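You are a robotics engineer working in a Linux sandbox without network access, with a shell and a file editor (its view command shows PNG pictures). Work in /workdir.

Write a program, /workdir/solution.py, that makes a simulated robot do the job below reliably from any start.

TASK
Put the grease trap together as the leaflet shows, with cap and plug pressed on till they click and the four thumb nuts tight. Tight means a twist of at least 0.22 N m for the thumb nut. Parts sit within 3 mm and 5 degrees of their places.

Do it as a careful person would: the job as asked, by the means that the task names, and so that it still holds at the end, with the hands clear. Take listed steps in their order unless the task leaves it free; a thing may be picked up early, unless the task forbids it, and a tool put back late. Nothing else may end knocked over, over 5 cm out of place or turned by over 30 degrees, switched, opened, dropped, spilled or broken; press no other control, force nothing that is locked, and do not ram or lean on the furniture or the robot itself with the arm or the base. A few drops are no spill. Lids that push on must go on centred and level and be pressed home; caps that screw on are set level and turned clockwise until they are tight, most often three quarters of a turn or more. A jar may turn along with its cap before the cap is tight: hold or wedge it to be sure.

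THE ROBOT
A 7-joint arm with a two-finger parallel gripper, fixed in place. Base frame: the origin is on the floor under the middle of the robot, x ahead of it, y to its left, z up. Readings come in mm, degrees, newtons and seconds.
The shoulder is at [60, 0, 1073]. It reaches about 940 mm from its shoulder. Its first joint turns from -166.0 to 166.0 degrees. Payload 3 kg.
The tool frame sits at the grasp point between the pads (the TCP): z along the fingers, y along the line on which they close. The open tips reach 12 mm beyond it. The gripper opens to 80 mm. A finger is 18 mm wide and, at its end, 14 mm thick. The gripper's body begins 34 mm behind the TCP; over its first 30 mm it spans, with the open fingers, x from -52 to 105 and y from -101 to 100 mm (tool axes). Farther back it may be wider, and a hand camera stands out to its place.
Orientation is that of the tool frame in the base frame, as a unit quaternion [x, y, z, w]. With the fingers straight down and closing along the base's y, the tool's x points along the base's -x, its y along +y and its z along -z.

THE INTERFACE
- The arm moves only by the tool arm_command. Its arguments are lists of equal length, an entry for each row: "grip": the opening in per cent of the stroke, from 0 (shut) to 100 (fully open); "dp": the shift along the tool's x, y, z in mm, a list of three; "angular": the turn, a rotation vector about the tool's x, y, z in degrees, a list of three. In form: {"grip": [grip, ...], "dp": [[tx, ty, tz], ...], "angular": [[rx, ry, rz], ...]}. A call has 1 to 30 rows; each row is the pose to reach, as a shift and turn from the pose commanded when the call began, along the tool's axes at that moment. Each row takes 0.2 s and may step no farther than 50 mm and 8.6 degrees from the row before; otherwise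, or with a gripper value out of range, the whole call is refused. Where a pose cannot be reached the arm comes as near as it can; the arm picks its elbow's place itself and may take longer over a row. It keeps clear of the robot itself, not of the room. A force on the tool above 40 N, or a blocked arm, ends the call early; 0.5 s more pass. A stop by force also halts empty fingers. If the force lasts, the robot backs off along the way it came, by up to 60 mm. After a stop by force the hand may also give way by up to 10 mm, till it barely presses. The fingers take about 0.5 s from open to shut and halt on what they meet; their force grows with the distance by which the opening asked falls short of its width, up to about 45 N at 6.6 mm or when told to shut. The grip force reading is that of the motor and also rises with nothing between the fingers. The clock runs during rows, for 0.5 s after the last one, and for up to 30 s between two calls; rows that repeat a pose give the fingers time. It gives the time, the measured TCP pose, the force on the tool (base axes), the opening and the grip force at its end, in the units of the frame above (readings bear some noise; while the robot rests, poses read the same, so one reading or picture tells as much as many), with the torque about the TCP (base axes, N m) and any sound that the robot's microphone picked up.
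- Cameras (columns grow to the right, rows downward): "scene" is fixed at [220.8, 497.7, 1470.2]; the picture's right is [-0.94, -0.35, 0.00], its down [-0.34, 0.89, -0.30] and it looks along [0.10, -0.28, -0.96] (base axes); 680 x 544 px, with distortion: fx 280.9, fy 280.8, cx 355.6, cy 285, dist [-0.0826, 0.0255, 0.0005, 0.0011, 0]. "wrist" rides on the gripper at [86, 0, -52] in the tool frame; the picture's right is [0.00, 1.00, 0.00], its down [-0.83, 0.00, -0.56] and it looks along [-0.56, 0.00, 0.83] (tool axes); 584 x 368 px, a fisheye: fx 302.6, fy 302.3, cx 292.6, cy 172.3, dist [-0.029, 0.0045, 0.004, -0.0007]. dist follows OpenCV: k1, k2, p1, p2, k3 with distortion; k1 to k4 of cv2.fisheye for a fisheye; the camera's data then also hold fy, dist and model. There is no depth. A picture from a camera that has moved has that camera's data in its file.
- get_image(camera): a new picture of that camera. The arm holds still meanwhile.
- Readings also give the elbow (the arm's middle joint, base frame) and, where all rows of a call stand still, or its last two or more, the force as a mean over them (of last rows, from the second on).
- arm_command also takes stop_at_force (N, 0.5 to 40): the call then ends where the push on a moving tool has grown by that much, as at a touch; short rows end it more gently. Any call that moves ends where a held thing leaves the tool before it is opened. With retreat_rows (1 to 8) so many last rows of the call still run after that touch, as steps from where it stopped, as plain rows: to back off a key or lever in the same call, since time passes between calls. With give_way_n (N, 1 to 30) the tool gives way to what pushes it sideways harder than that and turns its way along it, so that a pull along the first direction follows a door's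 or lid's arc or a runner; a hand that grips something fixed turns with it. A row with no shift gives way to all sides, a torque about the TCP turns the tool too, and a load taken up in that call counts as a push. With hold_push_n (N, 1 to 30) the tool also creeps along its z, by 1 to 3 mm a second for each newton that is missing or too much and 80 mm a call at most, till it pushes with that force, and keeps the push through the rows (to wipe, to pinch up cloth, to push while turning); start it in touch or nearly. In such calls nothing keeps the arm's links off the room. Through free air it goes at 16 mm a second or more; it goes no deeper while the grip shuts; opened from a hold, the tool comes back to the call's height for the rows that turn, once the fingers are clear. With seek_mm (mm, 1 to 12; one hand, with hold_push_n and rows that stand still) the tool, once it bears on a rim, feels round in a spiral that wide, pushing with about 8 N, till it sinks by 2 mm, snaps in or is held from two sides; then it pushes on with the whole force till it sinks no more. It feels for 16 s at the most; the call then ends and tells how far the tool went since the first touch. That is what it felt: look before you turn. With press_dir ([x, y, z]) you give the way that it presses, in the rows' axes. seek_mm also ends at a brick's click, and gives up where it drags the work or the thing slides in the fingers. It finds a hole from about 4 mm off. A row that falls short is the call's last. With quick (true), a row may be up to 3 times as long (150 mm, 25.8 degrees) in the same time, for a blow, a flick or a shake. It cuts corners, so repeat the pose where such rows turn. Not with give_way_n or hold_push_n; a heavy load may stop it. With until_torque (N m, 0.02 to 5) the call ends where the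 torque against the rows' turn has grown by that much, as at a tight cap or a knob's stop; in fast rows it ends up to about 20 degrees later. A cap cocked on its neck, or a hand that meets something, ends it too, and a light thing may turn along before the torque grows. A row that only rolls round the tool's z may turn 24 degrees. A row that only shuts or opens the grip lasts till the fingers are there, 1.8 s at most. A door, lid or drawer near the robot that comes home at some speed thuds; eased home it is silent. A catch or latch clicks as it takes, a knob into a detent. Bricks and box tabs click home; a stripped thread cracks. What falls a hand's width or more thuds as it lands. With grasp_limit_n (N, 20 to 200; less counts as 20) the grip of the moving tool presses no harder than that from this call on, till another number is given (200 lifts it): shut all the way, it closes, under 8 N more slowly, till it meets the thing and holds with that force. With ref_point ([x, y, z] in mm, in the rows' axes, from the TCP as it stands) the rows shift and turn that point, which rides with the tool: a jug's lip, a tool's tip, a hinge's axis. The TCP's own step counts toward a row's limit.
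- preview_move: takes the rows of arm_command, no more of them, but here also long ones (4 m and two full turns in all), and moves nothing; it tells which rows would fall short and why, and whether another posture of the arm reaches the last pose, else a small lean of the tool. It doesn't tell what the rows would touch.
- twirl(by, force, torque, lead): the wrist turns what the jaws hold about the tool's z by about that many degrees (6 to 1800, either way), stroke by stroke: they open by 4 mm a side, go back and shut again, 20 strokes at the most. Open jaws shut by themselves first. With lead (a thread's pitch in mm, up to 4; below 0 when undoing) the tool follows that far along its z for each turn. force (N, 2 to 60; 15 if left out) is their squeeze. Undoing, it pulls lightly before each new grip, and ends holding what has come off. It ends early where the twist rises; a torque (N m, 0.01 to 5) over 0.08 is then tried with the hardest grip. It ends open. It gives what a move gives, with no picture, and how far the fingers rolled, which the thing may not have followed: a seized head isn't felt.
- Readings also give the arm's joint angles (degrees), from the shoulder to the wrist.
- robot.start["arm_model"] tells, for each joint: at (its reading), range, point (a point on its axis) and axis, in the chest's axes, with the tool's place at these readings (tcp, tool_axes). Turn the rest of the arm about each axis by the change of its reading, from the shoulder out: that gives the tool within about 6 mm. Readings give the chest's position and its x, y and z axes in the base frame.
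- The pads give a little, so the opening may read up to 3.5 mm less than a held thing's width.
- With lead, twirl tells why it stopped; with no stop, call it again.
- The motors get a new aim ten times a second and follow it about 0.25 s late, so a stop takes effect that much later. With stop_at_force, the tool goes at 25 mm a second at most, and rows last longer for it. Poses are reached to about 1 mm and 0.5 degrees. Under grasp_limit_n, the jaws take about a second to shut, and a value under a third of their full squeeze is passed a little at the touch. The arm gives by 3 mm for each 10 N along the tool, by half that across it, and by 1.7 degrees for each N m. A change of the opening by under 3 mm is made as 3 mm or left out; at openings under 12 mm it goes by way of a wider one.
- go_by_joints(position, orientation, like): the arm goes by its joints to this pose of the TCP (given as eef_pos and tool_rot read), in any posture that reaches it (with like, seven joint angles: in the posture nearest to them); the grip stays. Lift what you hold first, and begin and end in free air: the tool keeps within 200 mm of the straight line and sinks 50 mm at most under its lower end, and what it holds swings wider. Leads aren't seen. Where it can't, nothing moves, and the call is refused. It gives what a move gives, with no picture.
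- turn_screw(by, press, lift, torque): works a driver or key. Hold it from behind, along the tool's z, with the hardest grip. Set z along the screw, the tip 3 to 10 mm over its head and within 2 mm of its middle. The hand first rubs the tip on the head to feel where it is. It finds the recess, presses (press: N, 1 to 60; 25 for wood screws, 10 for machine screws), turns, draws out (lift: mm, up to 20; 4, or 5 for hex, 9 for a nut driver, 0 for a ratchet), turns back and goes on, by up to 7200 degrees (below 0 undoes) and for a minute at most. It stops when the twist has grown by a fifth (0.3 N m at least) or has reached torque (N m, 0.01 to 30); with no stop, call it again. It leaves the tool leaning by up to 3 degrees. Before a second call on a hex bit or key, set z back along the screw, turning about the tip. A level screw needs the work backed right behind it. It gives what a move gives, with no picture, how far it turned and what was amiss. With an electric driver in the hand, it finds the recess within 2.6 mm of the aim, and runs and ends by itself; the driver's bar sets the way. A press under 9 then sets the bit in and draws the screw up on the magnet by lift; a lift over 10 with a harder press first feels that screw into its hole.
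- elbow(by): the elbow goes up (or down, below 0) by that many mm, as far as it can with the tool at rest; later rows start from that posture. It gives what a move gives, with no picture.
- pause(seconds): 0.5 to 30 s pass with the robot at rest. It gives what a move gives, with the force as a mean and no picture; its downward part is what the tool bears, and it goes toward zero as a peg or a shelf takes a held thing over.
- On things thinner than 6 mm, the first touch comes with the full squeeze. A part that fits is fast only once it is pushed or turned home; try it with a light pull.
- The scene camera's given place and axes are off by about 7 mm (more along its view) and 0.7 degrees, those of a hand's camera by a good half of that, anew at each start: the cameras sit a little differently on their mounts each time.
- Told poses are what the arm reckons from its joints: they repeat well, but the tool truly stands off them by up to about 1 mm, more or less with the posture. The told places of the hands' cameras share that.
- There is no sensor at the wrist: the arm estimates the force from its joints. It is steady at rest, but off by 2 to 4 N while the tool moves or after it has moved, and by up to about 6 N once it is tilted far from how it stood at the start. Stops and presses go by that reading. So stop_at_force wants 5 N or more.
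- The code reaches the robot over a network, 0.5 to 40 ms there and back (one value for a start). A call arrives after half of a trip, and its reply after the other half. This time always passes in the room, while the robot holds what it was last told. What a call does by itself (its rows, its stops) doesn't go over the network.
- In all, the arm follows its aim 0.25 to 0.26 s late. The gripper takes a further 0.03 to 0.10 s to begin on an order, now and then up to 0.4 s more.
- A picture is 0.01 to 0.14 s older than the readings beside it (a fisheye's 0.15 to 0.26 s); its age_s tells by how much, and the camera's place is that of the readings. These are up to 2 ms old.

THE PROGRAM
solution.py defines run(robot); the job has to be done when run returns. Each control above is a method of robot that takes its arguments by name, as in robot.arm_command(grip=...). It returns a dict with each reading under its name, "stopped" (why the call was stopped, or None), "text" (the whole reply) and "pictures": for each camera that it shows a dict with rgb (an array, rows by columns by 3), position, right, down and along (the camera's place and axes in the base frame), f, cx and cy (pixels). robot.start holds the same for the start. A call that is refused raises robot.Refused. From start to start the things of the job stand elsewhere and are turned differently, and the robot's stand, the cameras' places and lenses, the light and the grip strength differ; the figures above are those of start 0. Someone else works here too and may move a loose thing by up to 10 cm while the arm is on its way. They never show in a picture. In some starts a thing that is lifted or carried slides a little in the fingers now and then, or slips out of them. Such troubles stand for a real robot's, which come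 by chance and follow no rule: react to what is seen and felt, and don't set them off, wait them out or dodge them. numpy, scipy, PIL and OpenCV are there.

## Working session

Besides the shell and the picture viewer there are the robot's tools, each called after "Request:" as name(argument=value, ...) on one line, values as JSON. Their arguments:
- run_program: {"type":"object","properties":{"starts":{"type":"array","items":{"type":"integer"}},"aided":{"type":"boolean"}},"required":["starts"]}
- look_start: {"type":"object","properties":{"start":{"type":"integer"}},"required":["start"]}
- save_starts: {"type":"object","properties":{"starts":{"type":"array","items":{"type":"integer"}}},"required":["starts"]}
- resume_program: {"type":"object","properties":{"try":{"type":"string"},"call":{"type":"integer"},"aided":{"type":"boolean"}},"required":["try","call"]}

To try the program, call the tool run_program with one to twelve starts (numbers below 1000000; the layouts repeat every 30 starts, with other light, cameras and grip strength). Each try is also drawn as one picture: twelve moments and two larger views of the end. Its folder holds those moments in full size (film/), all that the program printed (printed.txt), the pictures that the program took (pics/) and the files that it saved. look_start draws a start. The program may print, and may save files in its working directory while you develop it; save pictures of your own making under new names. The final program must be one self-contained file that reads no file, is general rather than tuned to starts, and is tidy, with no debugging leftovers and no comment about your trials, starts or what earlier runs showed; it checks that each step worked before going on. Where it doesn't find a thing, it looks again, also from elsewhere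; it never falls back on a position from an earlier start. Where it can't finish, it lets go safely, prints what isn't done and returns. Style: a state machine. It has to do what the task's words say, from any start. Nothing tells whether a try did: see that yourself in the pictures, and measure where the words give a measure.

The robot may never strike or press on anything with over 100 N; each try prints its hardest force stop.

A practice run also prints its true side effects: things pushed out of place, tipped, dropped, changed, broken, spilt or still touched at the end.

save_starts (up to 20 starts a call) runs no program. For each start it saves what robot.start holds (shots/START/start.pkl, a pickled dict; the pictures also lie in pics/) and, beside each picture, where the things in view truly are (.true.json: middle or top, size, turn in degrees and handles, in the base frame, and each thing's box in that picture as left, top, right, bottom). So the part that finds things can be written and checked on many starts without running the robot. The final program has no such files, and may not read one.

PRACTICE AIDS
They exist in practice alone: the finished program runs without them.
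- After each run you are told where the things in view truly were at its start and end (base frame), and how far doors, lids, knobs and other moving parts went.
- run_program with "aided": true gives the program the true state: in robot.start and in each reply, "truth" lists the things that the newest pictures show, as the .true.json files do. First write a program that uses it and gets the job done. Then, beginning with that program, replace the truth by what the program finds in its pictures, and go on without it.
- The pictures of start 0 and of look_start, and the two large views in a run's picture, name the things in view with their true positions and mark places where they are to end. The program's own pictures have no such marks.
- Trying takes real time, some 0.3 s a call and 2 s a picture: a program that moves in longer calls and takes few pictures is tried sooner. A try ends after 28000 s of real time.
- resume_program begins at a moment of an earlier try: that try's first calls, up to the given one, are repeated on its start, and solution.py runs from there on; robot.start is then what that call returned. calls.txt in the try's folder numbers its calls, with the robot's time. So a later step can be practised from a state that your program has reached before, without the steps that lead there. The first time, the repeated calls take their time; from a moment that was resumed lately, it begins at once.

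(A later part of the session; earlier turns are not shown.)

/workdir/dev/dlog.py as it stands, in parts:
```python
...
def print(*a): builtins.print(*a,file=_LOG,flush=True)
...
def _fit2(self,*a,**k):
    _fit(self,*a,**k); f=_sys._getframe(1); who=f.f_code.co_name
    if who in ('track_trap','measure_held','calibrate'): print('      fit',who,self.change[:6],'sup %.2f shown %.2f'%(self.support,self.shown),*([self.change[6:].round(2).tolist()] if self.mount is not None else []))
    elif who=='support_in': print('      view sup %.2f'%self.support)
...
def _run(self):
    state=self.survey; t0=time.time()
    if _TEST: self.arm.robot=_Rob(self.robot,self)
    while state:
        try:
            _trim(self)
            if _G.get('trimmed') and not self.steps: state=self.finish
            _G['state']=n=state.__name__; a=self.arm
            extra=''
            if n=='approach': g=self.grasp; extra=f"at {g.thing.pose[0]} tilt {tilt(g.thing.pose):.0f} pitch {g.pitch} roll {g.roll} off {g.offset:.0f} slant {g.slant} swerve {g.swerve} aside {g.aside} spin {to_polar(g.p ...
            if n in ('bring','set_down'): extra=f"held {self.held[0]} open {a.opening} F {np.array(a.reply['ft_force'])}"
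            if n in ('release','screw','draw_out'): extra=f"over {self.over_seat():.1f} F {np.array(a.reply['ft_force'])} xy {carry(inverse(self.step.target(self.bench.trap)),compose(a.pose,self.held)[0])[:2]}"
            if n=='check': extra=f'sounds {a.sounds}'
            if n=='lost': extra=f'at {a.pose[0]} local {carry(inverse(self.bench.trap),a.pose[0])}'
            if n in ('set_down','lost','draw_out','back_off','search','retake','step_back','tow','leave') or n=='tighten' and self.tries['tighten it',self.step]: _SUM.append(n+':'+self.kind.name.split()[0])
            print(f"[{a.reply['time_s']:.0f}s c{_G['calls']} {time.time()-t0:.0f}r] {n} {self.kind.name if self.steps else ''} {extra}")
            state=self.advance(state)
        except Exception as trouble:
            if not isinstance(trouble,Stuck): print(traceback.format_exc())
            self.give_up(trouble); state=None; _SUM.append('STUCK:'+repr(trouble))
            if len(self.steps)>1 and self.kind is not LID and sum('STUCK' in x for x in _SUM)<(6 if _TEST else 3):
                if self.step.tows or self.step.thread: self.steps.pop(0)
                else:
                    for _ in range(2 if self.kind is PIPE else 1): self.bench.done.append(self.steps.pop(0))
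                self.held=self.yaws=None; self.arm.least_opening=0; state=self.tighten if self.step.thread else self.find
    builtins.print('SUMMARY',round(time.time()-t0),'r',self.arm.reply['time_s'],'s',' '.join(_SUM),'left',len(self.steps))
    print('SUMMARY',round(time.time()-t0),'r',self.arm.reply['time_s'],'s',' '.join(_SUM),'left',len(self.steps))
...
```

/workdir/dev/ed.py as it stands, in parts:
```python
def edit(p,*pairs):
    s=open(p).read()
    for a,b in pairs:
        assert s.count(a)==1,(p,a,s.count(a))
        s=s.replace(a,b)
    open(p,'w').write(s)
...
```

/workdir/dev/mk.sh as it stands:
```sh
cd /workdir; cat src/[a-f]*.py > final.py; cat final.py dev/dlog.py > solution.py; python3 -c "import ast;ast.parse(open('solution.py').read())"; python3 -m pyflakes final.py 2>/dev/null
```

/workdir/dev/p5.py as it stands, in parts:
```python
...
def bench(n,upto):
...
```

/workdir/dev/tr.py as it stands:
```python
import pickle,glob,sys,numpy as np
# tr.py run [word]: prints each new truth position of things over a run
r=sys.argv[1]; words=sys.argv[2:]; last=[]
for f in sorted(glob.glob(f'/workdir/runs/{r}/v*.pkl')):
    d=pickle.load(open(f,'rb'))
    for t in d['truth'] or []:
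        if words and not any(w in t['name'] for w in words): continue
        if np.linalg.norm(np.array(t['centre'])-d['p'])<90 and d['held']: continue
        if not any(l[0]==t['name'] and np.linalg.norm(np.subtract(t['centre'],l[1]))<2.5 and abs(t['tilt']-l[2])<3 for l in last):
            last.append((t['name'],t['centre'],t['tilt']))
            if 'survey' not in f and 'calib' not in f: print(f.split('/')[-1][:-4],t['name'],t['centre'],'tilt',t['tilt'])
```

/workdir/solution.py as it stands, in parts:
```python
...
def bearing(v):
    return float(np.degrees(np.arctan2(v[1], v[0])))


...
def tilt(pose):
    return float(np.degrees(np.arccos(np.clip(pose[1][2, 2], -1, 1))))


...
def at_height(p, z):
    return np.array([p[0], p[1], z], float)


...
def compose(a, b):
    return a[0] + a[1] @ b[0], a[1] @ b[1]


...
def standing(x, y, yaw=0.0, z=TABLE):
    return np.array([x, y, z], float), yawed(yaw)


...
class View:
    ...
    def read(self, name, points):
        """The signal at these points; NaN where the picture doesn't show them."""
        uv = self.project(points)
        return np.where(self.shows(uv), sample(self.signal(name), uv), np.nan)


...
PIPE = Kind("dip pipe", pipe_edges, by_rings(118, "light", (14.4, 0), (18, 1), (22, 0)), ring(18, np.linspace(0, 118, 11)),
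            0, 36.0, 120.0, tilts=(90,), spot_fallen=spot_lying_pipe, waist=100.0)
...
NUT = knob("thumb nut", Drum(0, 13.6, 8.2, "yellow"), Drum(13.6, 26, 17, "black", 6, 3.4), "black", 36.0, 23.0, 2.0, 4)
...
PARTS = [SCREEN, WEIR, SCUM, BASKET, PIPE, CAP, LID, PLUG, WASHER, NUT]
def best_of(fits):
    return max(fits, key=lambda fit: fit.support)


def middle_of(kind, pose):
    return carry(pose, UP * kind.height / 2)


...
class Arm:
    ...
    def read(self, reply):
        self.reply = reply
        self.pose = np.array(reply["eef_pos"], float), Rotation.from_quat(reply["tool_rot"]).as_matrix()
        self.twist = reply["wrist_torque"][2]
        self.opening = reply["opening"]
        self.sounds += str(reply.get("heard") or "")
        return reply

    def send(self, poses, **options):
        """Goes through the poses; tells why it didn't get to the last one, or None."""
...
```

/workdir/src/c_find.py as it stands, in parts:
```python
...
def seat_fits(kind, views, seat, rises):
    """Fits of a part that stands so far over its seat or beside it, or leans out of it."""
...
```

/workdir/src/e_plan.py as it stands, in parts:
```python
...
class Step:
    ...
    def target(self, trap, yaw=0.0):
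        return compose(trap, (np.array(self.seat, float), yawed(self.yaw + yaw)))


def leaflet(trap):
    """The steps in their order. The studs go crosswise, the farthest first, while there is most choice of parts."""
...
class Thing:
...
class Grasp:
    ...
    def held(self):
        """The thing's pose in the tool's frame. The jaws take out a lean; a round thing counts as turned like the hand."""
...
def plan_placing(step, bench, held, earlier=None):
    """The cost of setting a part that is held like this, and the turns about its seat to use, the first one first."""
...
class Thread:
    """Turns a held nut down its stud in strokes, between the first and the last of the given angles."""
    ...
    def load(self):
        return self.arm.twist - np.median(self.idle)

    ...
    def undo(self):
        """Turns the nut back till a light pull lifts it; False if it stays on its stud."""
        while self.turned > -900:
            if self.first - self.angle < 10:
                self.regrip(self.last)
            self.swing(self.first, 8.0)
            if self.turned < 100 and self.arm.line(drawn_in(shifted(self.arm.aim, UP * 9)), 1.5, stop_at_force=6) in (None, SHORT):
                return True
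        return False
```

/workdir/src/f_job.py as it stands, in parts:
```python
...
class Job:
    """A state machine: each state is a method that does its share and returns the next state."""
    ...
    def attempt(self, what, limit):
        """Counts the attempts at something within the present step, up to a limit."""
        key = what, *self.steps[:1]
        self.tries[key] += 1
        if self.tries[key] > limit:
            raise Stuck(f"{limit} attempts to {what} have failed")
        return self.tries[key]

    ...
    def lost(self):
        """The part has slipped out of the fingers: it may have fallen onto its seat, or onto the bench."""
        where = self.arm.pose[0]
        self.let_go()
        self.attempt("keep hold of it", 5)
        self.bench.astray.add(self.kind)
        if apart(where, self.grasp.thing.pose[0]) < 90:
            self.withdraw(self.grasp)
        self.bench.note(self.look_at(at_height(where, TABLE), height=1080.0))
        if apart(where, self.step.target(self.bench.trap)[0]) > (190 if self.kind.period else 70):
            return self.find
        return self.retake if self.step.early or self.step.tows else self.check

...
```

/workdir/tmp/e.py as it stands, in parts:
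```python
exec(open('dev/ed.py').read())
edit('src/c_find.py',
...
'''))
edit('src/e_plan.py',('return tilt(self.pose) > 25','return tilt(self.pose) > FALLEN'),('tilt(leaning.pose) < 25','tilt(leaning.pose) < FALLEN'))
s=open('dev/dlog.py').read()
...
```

```bash
cd /workdir; python3 - <<'E'
exec(open('dev/ed.py').read())
edit('src/e_plan.py',('if self.turned < 100 and self.arm.line','if self.turned < 10 and self.arm.line'))
edit('src/f_job.py',('''        self.attempt("keep hold of it", 5)
''','''        self.attempt("keep hold of it", 5)
        self.step.thread = None
'''))
edit('dev/dlog.py',("or n=='tighten' and self.tries['tighten it',self.step]:","or n=='unscrew' or n=='tighten' and self.tries['turn it',self.step]>1:"),
("if who in ('track_trap','measure_held','calibrate')","if who in ('track_trap','measure_held','calibrate','inspect')"))
E
cat > dev/probe_r.py <<'E'

def run(robot):
    job=Job(robot); job.mount=np.array([1.218,1.285,2.886,0.322,0.0955,0.3465]); job.bench.trap=standing(706.2,103.2,-89.85)
    a=job.arm; a.gap=48.0; a.send([a.aim])
    steps=leaflet(job.bench.trap); job.bench.done=steps[:]
    d=pickle.load(open('/workdir/runs/033_start119/v109_tighten.pkl','rb')) if False else None
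    K={k.name:k for k in PARTS}
    job.bench.vacant=[Thing(K[n],standing(x,y),1.5) for n,x,y in (('lid',635,490),('basket',607,-204),('thumb nut',491,310),('thumb nut',530,211),('washer',487,-9),('cap',489,-251))]
    grasp=Grasp(Thing(NUT,standing(400,0)),0.0); held=grasp.held()
    for k,step in enumerate(steps[-4:]):
        place,axes=step.target(job.bench.trap)
        yaws=plan_placing(step,job.bench,held)[1]
        t=Thread(a,held,bearing(axes[:,0])+yaws,place[2]); t.turned=2130.0 if k>1 else 2180.0; t.tight=k<2
        t.foot=at_height(place,place[2]); step.thread,step.grasp=t,grasp
    job.steps=steps[-2:]
    job.survey=job.go_on
    job.run()
E
sh dev/mk.sh; python3 dev/lint.py; cat dev/probe_r.py >> solution.py
cat > tmp/t.py <<'E'
exec(open('dev/vlib.py').read())
V=[load(f'runs/033_start140/v04{k}_retake.pkl') for k in (0,1)]
seat=compose(V[0].d['trap'],(np.array(V[0].d['seat'],float),np.eye(3)))
t=time.time(); F=seat_fits(PIPE,V,seat,np.arange(0,187,11)); f=best_of(F); print(len(F),time.time()-t,f.support,middle_of(PIPE,f.pose),tilt(f.pose))
E
python3 tmp/t.py
```

```text
undefined set()
unused set()
lines 2019 long 3
25 1.203517198562622 0.8728076529502868 [565.87 497.43 827.91] 6.229189017213252
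```

Request:
resume_program(try="034_start119", call=649, aided=true)

```text
start 119: the program ran to its end; ended at 1993 s after 253 calls; force stops 0; side effects: none; picture: runs/038_start119/film.png
truly, at the start (base frame, mm): grease trap middle [707.0, 102.0, 828.0], turned -90.0 degrees; screen plate middle [809.0, -163.0, 817.0], turned -91.0 degrees; weir plate middle [733.0, -163.0, 817.0], turned -91.0 degrees; scum plate middle [771.0, -163.0, 817.0], turned -91.0 degrees; strainer basket middle [607.0, -204.0, 779.0], turned -17.0 degrees; dip pipe middle [662.0, -348.0, 799.0], turned 14.0 degrees; trap lid middle [635.0, 490.0, 756.0], turned -11.0 degrees; nylon washer middle [614.0, 318.0, 744.0], turned 17.0 degrees; nylon washer middle [487.0, -9.0, 744.0], turned -96.0 degrees; nylon washer middle [529.0, 44.0, 744.0], turned 153.0 degrees; nylon washer middle [487.0, 106.0, 744.0], turned 178.0 degrees; pipe cap middle [489.0, -251.0, 753.0], turned -84.0 degrees; sampling plug middle [505.0, -175.0, 752.0], turned 87.0 degrees; thumb nut middle [491.0, 310.0, 753.0], turned -28.0 degrees; thumb nut middle [530.0, 211.0, 753.0], turned -152.0 degrees; thumb nut middle [552.0, 117.0, 753.0], turned -69.0 degrees
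truly, at the end (base frame, mm): grease trap middle [706.0, 103.0, 828.0], turned -89.0 degrees; trap lid middle [705.0, 104.0, 908.0], turned -89.0 degrees; nylon washer middle [608.0, 182.0, 901.0], turned -74.0 degrees; nylon washer middle [805.0, 25.0, 901.0], turned -71.0 degrees; nylon washer middle [608.0, 22.0, 901.0], turned 153.0 degrees; nylon washer middle [802.0, 184.0, 901.0], turned 180.0 degrees; sampling plug middle [704.0, 192.0, 903.0], turned 136.0 degrees; thumb nut middle [803.0, 184.0, 919.0], turned 103.0 degrees; thumb nut middle [609.0, 23.0, 919.0], turned 5.0 degrees; thumb nut middle [607.0, 182.0, 919.0], turned 174.0 degrees; thumb nut middle [805.0, 24.0, 919.0], turned 83.0 degrees
SUMMARY 916 r 1992.9 s unscrew:thumb draw_out:thumb tighten:thumb tighten:thumb left 0
```

```bash
cd /workdir; grep -v "fit track\|shows_seated\|    look\|step 22" runs/038_start119/log.txt | cut -c1-150 | sed -n '18,120p'; python3 dev/tr.py 038_start119 washer
```

```text
[1508s c33 110r] inspect thumb nut 
      fit inspect [0.2 1.2 0.6 0.  0.  0. ] sup 0.92 shown 1.00
      fit inspect [-0.7  0.5  0.3  0.   0.   0. ] sup 1.00 shown 1.00
      fit inspect [1.1 1.3 0.9 0.  0.  0. ] sup 1.00 shown 1.00
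[1520s c39 120r] go_on thumb nut 
[1520s c39 120r] inspect thumb nut 
      fit inspect [0.4 1.1 0.6 0.  0.  0. ] sup 1.00 shown 1.00
      fit inspect [-0.1  0.4  0.   0.   0.   0. ] sup 1.00 shown 1.00
      fit inspect [1.3 0.5 0.8 0.  0.  0. ] sup 1.00 shown 1.00
[1537s c48 131r] go_on thumb nut 
[1537s c48 131r] inspect thumb nut 
      fit inspect [0.2 1.  0.5 0.  0.  0. ] sup 1.00 shown 1.00
      fit inspect [-0.7  1.2  0.4  0.   0.   0. ] sup 0.86 shown 1.00
      fit inspect [-0.1  1.4  0.4  0.   0.   0. ] sup 1.00 shown 1.00
[1550s c54 141r] go_on thumb nut 
[1550s c54 141r] inspect thumb nut 
      fit inspect [-0.  0.  0.  0.  0.  0.] sup 0.00 shown 1.00
[1554s c56 144r] unscrew thumb nut 
      load -0.02 turned 1891 step 8 t 1580.8 F [ 0.8 -3.7  0.9] open 34.2 d [ 0.5 -0.7 -0.4] da 0.2
      load 0.06 turned 1611 step 8 t 1594.7 F [ 2.7 -1.1  1.1] open 34.9 d [ 1.  -0.7 -0. ] da 0.1
      load 0.00 turned 1331 step 8 t 1608.6 F [ 3.6 -2.3 -1. ] open 34.9 d [ 0.8 -0.4 -0.3] da 0.3
      load 0.08 turned 1051 step 8 t 1622.0 F [ 0.6 -0.9  0.6] open 34.2 d [ 0.4 -0.7 -0.6] da 0.1
      load 0.13 turned 771 step 8 t 1635.5 F [-0.1 -0.9 -0.2] open 34.9 d [ 0.1 -0.6 -0.9] da 0.2
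      load 0.06 turned 491 step 8 t 1648.8 F [ 1.  -0.7  0.8] open 34.9 d [ 0.4 -0.5  0.1] da 0.1
      load 0.02 turned 211 step 8 t 1662.8 F [-0.5 -0.6 -0.1] open 34.2 d [-0.  -0.7 -1. ] da 0.2
      load -0.05 turned -69 step 8 t 1676.2 F [ 0.2 -0.3 -0.2] open 34.9 d [-0.1 -0.2 -0.6] da -0.0
[1678s c103 480r] draw_out thumb nut over 16.6 F [ 0.4 -0.6 -0.9] xy [ 0.7 -0.7]
      truth held [ 0.8  0.3 13.2] 0 thumb nut
[1687s c107 489r] bring thumb nut held [ 0.  0. 23.] open 34.9 F [ 0.4  0.5 -0.6]
      truth held [ 0.2 -0.5 13.1] 0 thumb nut
      fit measure_held [ 1.1 -0.3  0.   0.   0.   0. ] sup 1.00 shown 1.00
[1697s c111 498r] insert thumb nut 
[1699s c112 503r] screw thumb nut over 8.2 F [-0.2 -1.2  1.4] xy [0.5 0.6]
      load 0.07 turned 280 step 8 t 1707.4 F [ 3.6 -2.3  3.3] open 34.9 d [-0.4 -0.   1. ] da 0.0
      load -0.13 turned 560 step 15 t 1718.0 F [ 0.6 -0.1  2.4] open 34.2 d [-0.1  0.4  0. ] da 0.1
      load 0.02 turned 840 step 15 t 1728.3 F [ 0.  -1.7  1.2] open 34.9 d [-0.2 -0.2 -0.3] da 0.5
      load -0.14 turned 1120 step 15 t 1738.0 F [ 0.6 -0.6  0.4] open 34.9 d [-0.4 -0.  -0. ] da 0.2
      load -0.05 turned 1400 step 15 t 1748.1 F [ 1.3 -0.9  0.6] open 34.2 d [-0.4  0.2 -0.7] da 0.5
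      load -0.09 turned 1680 step 15 t 1758.3 F [ 0.  -1.1  0.1] open 34.9 d [-0.4 -0.   0. ] da 0.2
      load 0.10 turned 1750 step 15 t 1765.7 F [0.8 0.6 0.6] open 34.9 d [-0.3  0.  -0.5] da 0.2
[1766s c138 665r] release thumb nut over 0.2 F [0.8 0.6 0.6] xy [0.7 0.7]
[1768s c141 670r] check thumb nut sounds 
[1773s c143 673r] go_on thumb nut 
[1773s c143 673r] inspect thumb nut 
      fit inspect [-0.1  1.2  0.7  0.   0.   0. ] sup 0.94 shown 1.00
      fit inspect [-1.2 -0.2  0.6  0.   0.   0. ] sup 1.00 shown 1.00
      fit inspect [0.8 1.3 0.8 0.  0.  0. ] sup 1.00 shown 1.00
[1786s c149 683r] go_on thumb nut 
[1786s c149 683r] inspect thumb nut 
      fit inspect [0.3 1.1 0.6 0.  0.  0. ] sup 1.00 shown 1.00
      fit inspect [-0.1  0.8  0.1  0.   0.   0. ] sup 0.94 shown 1.00
      fit inspect [1.4 0.5 0.9 0.  0.  0. ] sup 1.00 shown 1.00
[1799s c155 692r] go_on thumb nut 
[1799s c155 692r] inspect thumb nut 
      fit inspect [0.8 0.5 0.3 0.  0.  0. ] sup 0.83 shown 1.00
      fit inspect [-0.7  1.4  0.4  0.   0.   0. ] sup 0.99 shown 1.00
      fit inspect [-0.2  2.   0.5  0.   0.   0. ] sup 1.00 shown 1.00
[1816s c164 703r] go_on thumb nut 
[1816s c164 703r] tighten thumb nut 
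      load 0.17 turned 2030 step 15 t 1839.5 F [-3.5  0.3  1. ] open 34.2 d [-0.3  0.3 -0.5] da -0.2
      load -0.15 turned 2130 step 15 t 1846.8 F [1.3 0.  1. ] open 34.9 d [-0.4 -0.5 -0.3] da -0.1
[1850s c181 755r] check thumb nut sounds 
[1854s c183 758r] go_on thumb nut 
[1854s c183 758r] inspect thumb nut 
      fit inspect [0.7 1.3 0.6 0.  0.  0. ] sup 1.00 shown 1.00
      fit inspect [-1.   0.3  0.5  0.   0.   0. ] sup 1.00 shown 1.00
      fit inspect [0.8 0.7 0.6 0.  0.  0. ] sup 1.00 shown 1.00
[1869s c192 768r] go_on thumb nut 
[1869s c192 768r] inspect thumb nut 
      fit inspect [0.8 1.  0.6 0.  0.  0. ] sup 1.00 shown 1.00
      fit inspect [-0.2  0.3  0.1  0.   0.   0. ] sup 1.00 shown 1.00
      fit inspect [1.2 0.7 0.8 0.  0.  0. ] sup 1.00 shown 1.00
[1882s c198 777r] go_on thumb nut 
[1882s c198 777r] inspect thumb nut 
      fit inspect [0.6 0.8 0.4 0.  0.  0. ] sup 0.97 shown 1.00
      fit inspect [-0.7  1.4  0.4  0.   0.   0. ] sup 1.00 shown 1.00
      fit inspect [-0.2  1.6  0.4  0.   0.   0. ] sup 1.00 shown 1.00
[1896s c204 788r] go_on thumb nut 
[1896s c204 788r] tighten thumb nut 
      >> 1914.8 [608.1 181.4 928.8] [-0.8 -1.6  2.2] open 34.9 ['stopped in row 11: the torque grew by the amount asked; the commanded pose is now the
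      load -0.40 turned 2179 step 5 t 1914.8 F [-0.8 -1.6  2.2] open 34.9 d [ 0.3 -0.3 -0.2] da 0.0
      load 0.45 turned 2182 step 3 t 1915.7 F [-1.8 -2.3  2.1] open 34.9 d [ 0.2 -0.3 -0.1] da 1.5
      load 0.24 turned 2185 step 3 t 1916.6 F [-2.4 -0.2  2.8] open 35.0 d [ 0.2 -0.4 -0.1] da 1.6
      load 0.47 turned 2188 step 3 t 1917.5 F [-0.4  0.8  1.4] open 34.9 d [ 0.1 -0.4  0. ] da 1.2
      load 0.20 turned 2191 step 3 t 1918.5 F [-2.  -1.5  3.1] open 34.9 d [ 0.  -0.4  0.1] da 1.5
      load 0.24 turned 2194 step 3 t 1919.4 F [ 0.2 -2.1  2.7] open 34.6 d [-0.1 -0.3  0.2] da 1.3
      load 0.03 turned 2197 step 3 t 1920.3 F [-0.3 -0.3  2.4] open 34.4 d [-0.2 -0.3  0.2] da 1.1
      load 0.32 turned 2200 step 3 t 1921.2 F [-2.1 -0.5  2.5] open 34.2 d [-0.1 -0.4  0.2] da 1.4
      load 0.43 turned 2203 step 3 t 1922.1 F [ 0.3 -0.6  0.5] open 34.2 d [-0.4 -0.1 -0.1] da 1.6
      load 0.44 turned 2206 step 3 t 1923.0 F [-0.4 -0.2  1.2] open 34.2 d [-0.4  0.  -0.1] da 1.9
      load 0.43 turned 2209 step 3 t 1924.0 F [ 1.3 -0.1  0.9] open 34.3 d [-0.5  0.1 -0.1] da 1.9
[1926s c224 863r] check thumb nut sounds 
[1931s c226 867r] go_on thumb nut 
[1931s c226 867r] inspect thumb nut 
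      fit inspect [0.4 1.4 0.7 0.  0.  0. ] sup 0.94 shown 1.00
      fit inspect [-0.8  0.3  0.4  0.   0.   0. ] sup 1.00 shown 1.00
      fit inspect [0.7 1.2 0.8 0.  0.  0. ] sup 1.00 shown 1.00
[1944s c232 878r] go_on thumb nut 
[1944s c232 878r] inspect thumb nut 
      fit inspect [0.8 1.2 0.7 0.  0.  0. ] sup 1.00 shown 1.00
      fit inspect [-0.1  0.5  0.1  0.   0.   0. ] sup 0.94 shown 1.00
      fit inspect [1.8 0.1 0.9 0.  0.  0. ] sup 1.00 shown 1.00
[1960s c241 891r] go_on thumb nut 
v001_tighten nylon washer [608.0, 178.0, 908.0] tilt 4
v001_tighten nylon washer [806.0, 23.0, 901.0] tilt 0
v001_tighten nylon washer [609.0, 22.0, 901.0] tilt 0
v001_tighten nylon washer [804.0, 183.0, 901.0] tilt 0
v016_draw_out nylon washer [608.0, 182.0, 901.0] tilt 0
v018_check nylon washer [802.0, 185.0, 901.0] tilt 0
```

```bash
cd /workdir && sh dev/mk.sh; python3 dev/lint.py; wc -l src/*.py final.py; cat dev/dlog.py
```

```text
undefined set()
unused set()
lines 2019 long 3
    84 src/a_base.py
   296 src/b_view.py
   341 src/c_find.py
   163 src/d_arm.py
   549 src/e_plan.py
   586 src/f_job.py
  2019 final.py
  4038 total

# ---- development logging
import pickle,time,sys as _sys,traceback,builtins
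np.set_printoptions(precision=1,suppress=True,linewidth=200)
_LOG=open('log.txt','w')
def print(*a): builtins.print(*a,file=_LOG,flush=True)
_KN=('time_s','eef_pos','tool_rot','ft_force','wrist_torque','opening','grasp_force','joint angles','elbow','chest position','chest axes','mean force','stops so far',"joints allow a turn about the tool's z of")
_G=dict(n=0,calls=0,state='',job=None)
_TEST={}
_read=Arm.read
def _read2(self,o):
    r=_read(self,o); _G['calls']+=1
    ex=[l[:150] for l in o['text'].split('\n') if l.split(':')[0] not in _KN and 'as much as was asked' not in l and not l.startswith('truth')]
    if ex: print('      >>',o['time_s'],self.pose[0],np.array(o['ft_force']),'open',o['opening'],ex)
    return r
Arm.read=_read2
def _look(self):
    o=self.robot.get_image(camera='wrist'); pic=o['pictures']['wrist']; a=self.arm; _G['n']+=1; _G['calls']+=1
    name=f"v{_G['n']:03d}_{_G['state']}"; P=dict(pic); P['rgb']=cv2.imencode('.png',pic['rgb'])[1]
    pickle.dump(dict(pic=P,p=a.pose[0],quat=a.reply['tool_rot'],opening=a.opening,truth=o.get('truth'),mount=self.mount,trap=self.bench.trap,held=self.held,kind=self.kind.name if self.steps else None,seat=self.step.seat if self.steps else None,
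        things=[(t.kind.name,t.pose,t.belief) for t in self.bench.things],vacant=[(t.kind.name,t.pose,t.belief) for t in self.bench.vacant],done=len(self.bench.done),astray=[k.name for k in self.bench.astray]),open(name+'.pkl','wb'))
    print('    look',name,a.pose[0],'spin %.0f'%to_polar(a.pose)[3],'err',a.pose[0]-a.aim[0],'q3',a.reply['joint angles'][2])
    if o.get('truth') and self.held:
        T=[t for t in o['truth'] if self.kind.name.split()[-1] in t['name'] and np.linalg.norm(np.array(t['centre'])-a.pose[0])<100]
        for t in T: print('      truth held',carry(inverse(compose(a.pose,self.held)),t['centre']),t['tilt'],t['name'])
    if o.get('truth') and self.steps and (self.kind in self.bench.astray or _G['state']=='gather') and not _G['state'] in ('search','bring'):
        for t in o['truth']:
            if ('washer' if _G['state']=='gather' else self.kind.name.split()[-1]) in t['name']: print('      truth',t['name'],t['centre'],'tilt',t['tilt'],'local',carry(inverse(self.bench.trap),t['centre']))
    return View(pic,a.pose[0],a.opening,self.mount)
Job.look=_look
_fit=Fit.__init__
def _fit2(self,*a,**k):
    _fit(self,*a,**k); f=_sys._getframe(1); who=f.f_code.co_name
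    if who in ('track_trap','measure_held','calibrate','inspect'): print('      fit',who,self.change[:6],'sup %.2f shown %.2f'%(self.support,self.shown),*([self.change[6:].round(2).tolist()] if self.mount is not None else []))
    elif who=='support_in': print('      view sup %.2f'%self.support)
Fit.__init__=_fit2
def _wrapfit(fn):
    def g(*a,**k):
        r=fn(*a,**k); who=_sys._getframe(1).f_code.co_name
        if who not in ('sightings','<genexpr>'): print('     ',fn.__name__,who,r.pose[0],'tilt %.0f'%tilt(r.pose),r.change[:6],'sup %.2f shown %.2f'%(r.support,r.shown))
        return r
    return g
fit_part=_wrapfit(fit_part); fit_fallen=_wrapfit(fit_fallen)
_note=Bench.note
def _note2(self,view):
    old={id(t):t.belief for t in self.things}; _note(self,view)
    print('      noted',*[f'{t.kind.name.split()[0][:4]}({t.pose[0][0]:.0f},{t.pose[0][1]:.0f}{"F"*t.fallen}{"L"*int(t.level>850)}){t.belief:.2f}' for t in self.things if t.belief!=old.get(id(t)) and max(t.belief,old.get(id(t),0))>.15])
Bench.note=_note2
_swing=Thread.swing
def _swing2(self,angle,step,**o):
    r=_swing(self,angle,step,**o); a=self.arm
    print(f'      load {self.load():.2f} turned {self.turned:.0f} step {step:.0f} t {a.reply["time_s"]} F',np.array(a.reply['ft_force']),'open',a.opening,'d',compose(a.pose,self.held)[0]-self.foot,'da %.1f'%wrap(bearing(compose(a.pose,self.held)[1][:,0])-self.angle)); return r
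Thread.swing=_swing2
_SUM=[]
class _Rob:
    """practice only: lets go of a carried part at a random row, to try the recoveries"""
    def __init__(s,robot,job): s.r,s.job,s.fuse,s.left=robot,job,None,list(_TEST.get('drops',())); s.rng=np.random.default_rng(int(robot.start['pictures']['wrist']['rgb'].astype(int).sum())+_TEST.get('seed',0))
    def __getattr__(s,k): return getattr(s.r,k)
    def arm_command(s,**k):
        j=s.job; a=j.arm
        if j.steps and j.held and j.kind.name in s.left and _G['state'] in ('take','bring') and not j.step.tows and not k.get('stop_at_force') and not a.gap:
            if s.fuse is None: s.fuse=int(s.rng.integers(3,21))
            n=len(k['dp'])
            if s.fuse<n or _G['state']=='bring':
                i=max(min(s.fuse,n-2),0); s.fuse=None; s.left.remove(j.kind.name); _SUM.append('FORCED:'+j.kind.name)
                m=min(i+4,n); g=100*(j.kind.width+8)/STROKE
                o=s.r.arm_command(grip=[0.0]*i+[g]*(m-i),dp=k['dp'][:m],angular=k['angular'][:m])
                a.read(o); a.aim=a.pose
                a.read(s.r.arm_command(grip=[0.0],dp=[[0,0,0]],angular=[[0,0,0]]))
                raise Slipped
            s.fuse-=n
        return s.r.arm_command(**k)
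def _trim(self):
    if _TEST.get('only') and self.steps and not _G.get('trimmed'):
        _G['trimmed']=1; names=list(_TEST['only']); keep=[]
        for st in self.steps:
            if st.kind.name in names: names.remove(st.kind.name); keep.append(st)
        self.steps=keep
    if _TEST.get('only'): self.steps=[st for st in self.steps if not st.thread]
def _run(self):
    state=self.survey; t0=time.time()
    if _TEST: self.arm.robot=_Rob(self.robot,self)
    while state:
        try:
            _trim(self)
            if _G.get('trimmed') and not self.steps: state=self.finish
            _G['state']=n=state.__name__; a=self.arm
            extra=''
            if n=='approach': g=self.grasp; extra=f"at {g.thing.pose[0]} tilt {tilt(g.thing.pose):.0f} pitch {g.pitch} roll {g.roll} off {g.offset:.0f} slant {g.slant} swerve {g.swerve} aside {g.aside} spin {to_polar(g.pose())[3]:.0f} room {g.room(g.way_out(),self.bench.obstacles(g.thing)):.0f}"
            if n in ('bring','set_down'): extra=f"held {self.held[0]} open {a.opening} F {np.array(a.reply['ft_force'])}"
            if n in ('release','screw','draw_out'): extra=f"over {self.over_seat():.1f} F {np.array(a.reply['ft_force'])} xy {carry(inverse(self.step.target(self.bench.trap)),compose(a.pose,self.held)[0])[:2]}"
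            if n=='check': extra=f'sounds {a.sounds}'
            if n=='lost': extra=f'at {a.pose[0]} local {carry(inverse(self.bench.trap),a.pose[0])}'
            if n in ('set_down','lost','draw_out','back_off','search','retake','step_back','tow','leave') or n=='unscrew' or n=='tighten' and self.tries['turn it',self.step]>1: _SUM.append(n+':'+self.kind.name.split()[0])
            print(f"[{a.reply['time_s']:.0f}s c{_G['calls']} {time.time()-t0:.0f}r] {n} {self.kind.name if self.steps else ''} {extra}")
            state=self.advance(state)
        except Exception as trouble:
            if not isinstance(trouble,Stuck): print(traceback.format_exc())
            self.give_up(trouble); state=None; _SUM.append('STUCK:'+repr(trouble))
            if len(self.steps)>1 and self.kind is not LID and sum('STUCK' in x for x in _SUM)<(6 if _TEST else 3):
                if self.step.tows or self.step.thread: self.steps.pop(0)
                else:
                    for _ in range(2 if self.kind is PIPE else 1): self.bench.done.append(self.steps.pop(0))
                self.held=self.yaws=None; self.arm.least_opening=0; state=self.tighten if self.step.thread else self.find
    builtins.print('SUMMARY',round(time.time()-t0),'r',self.arm.reply['time_s'],'s',' '.join(_SUM),'left',len(self.steps))
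    print('SUMMARY',round(time.time()-t0),'r',self.arm.reply['time_s'],'s',' '.join(_SUM),'left',len(self.steps))
Job.run=_run
_attempt=Job.attempt
def _attempt2(self,what,limit):
    if _TEST.get('quick'): limit={'search for it':1,'find it':9}.get(what,limit)
    return _attempt(self,what,limit)
Job.attempt=_attempt2
```

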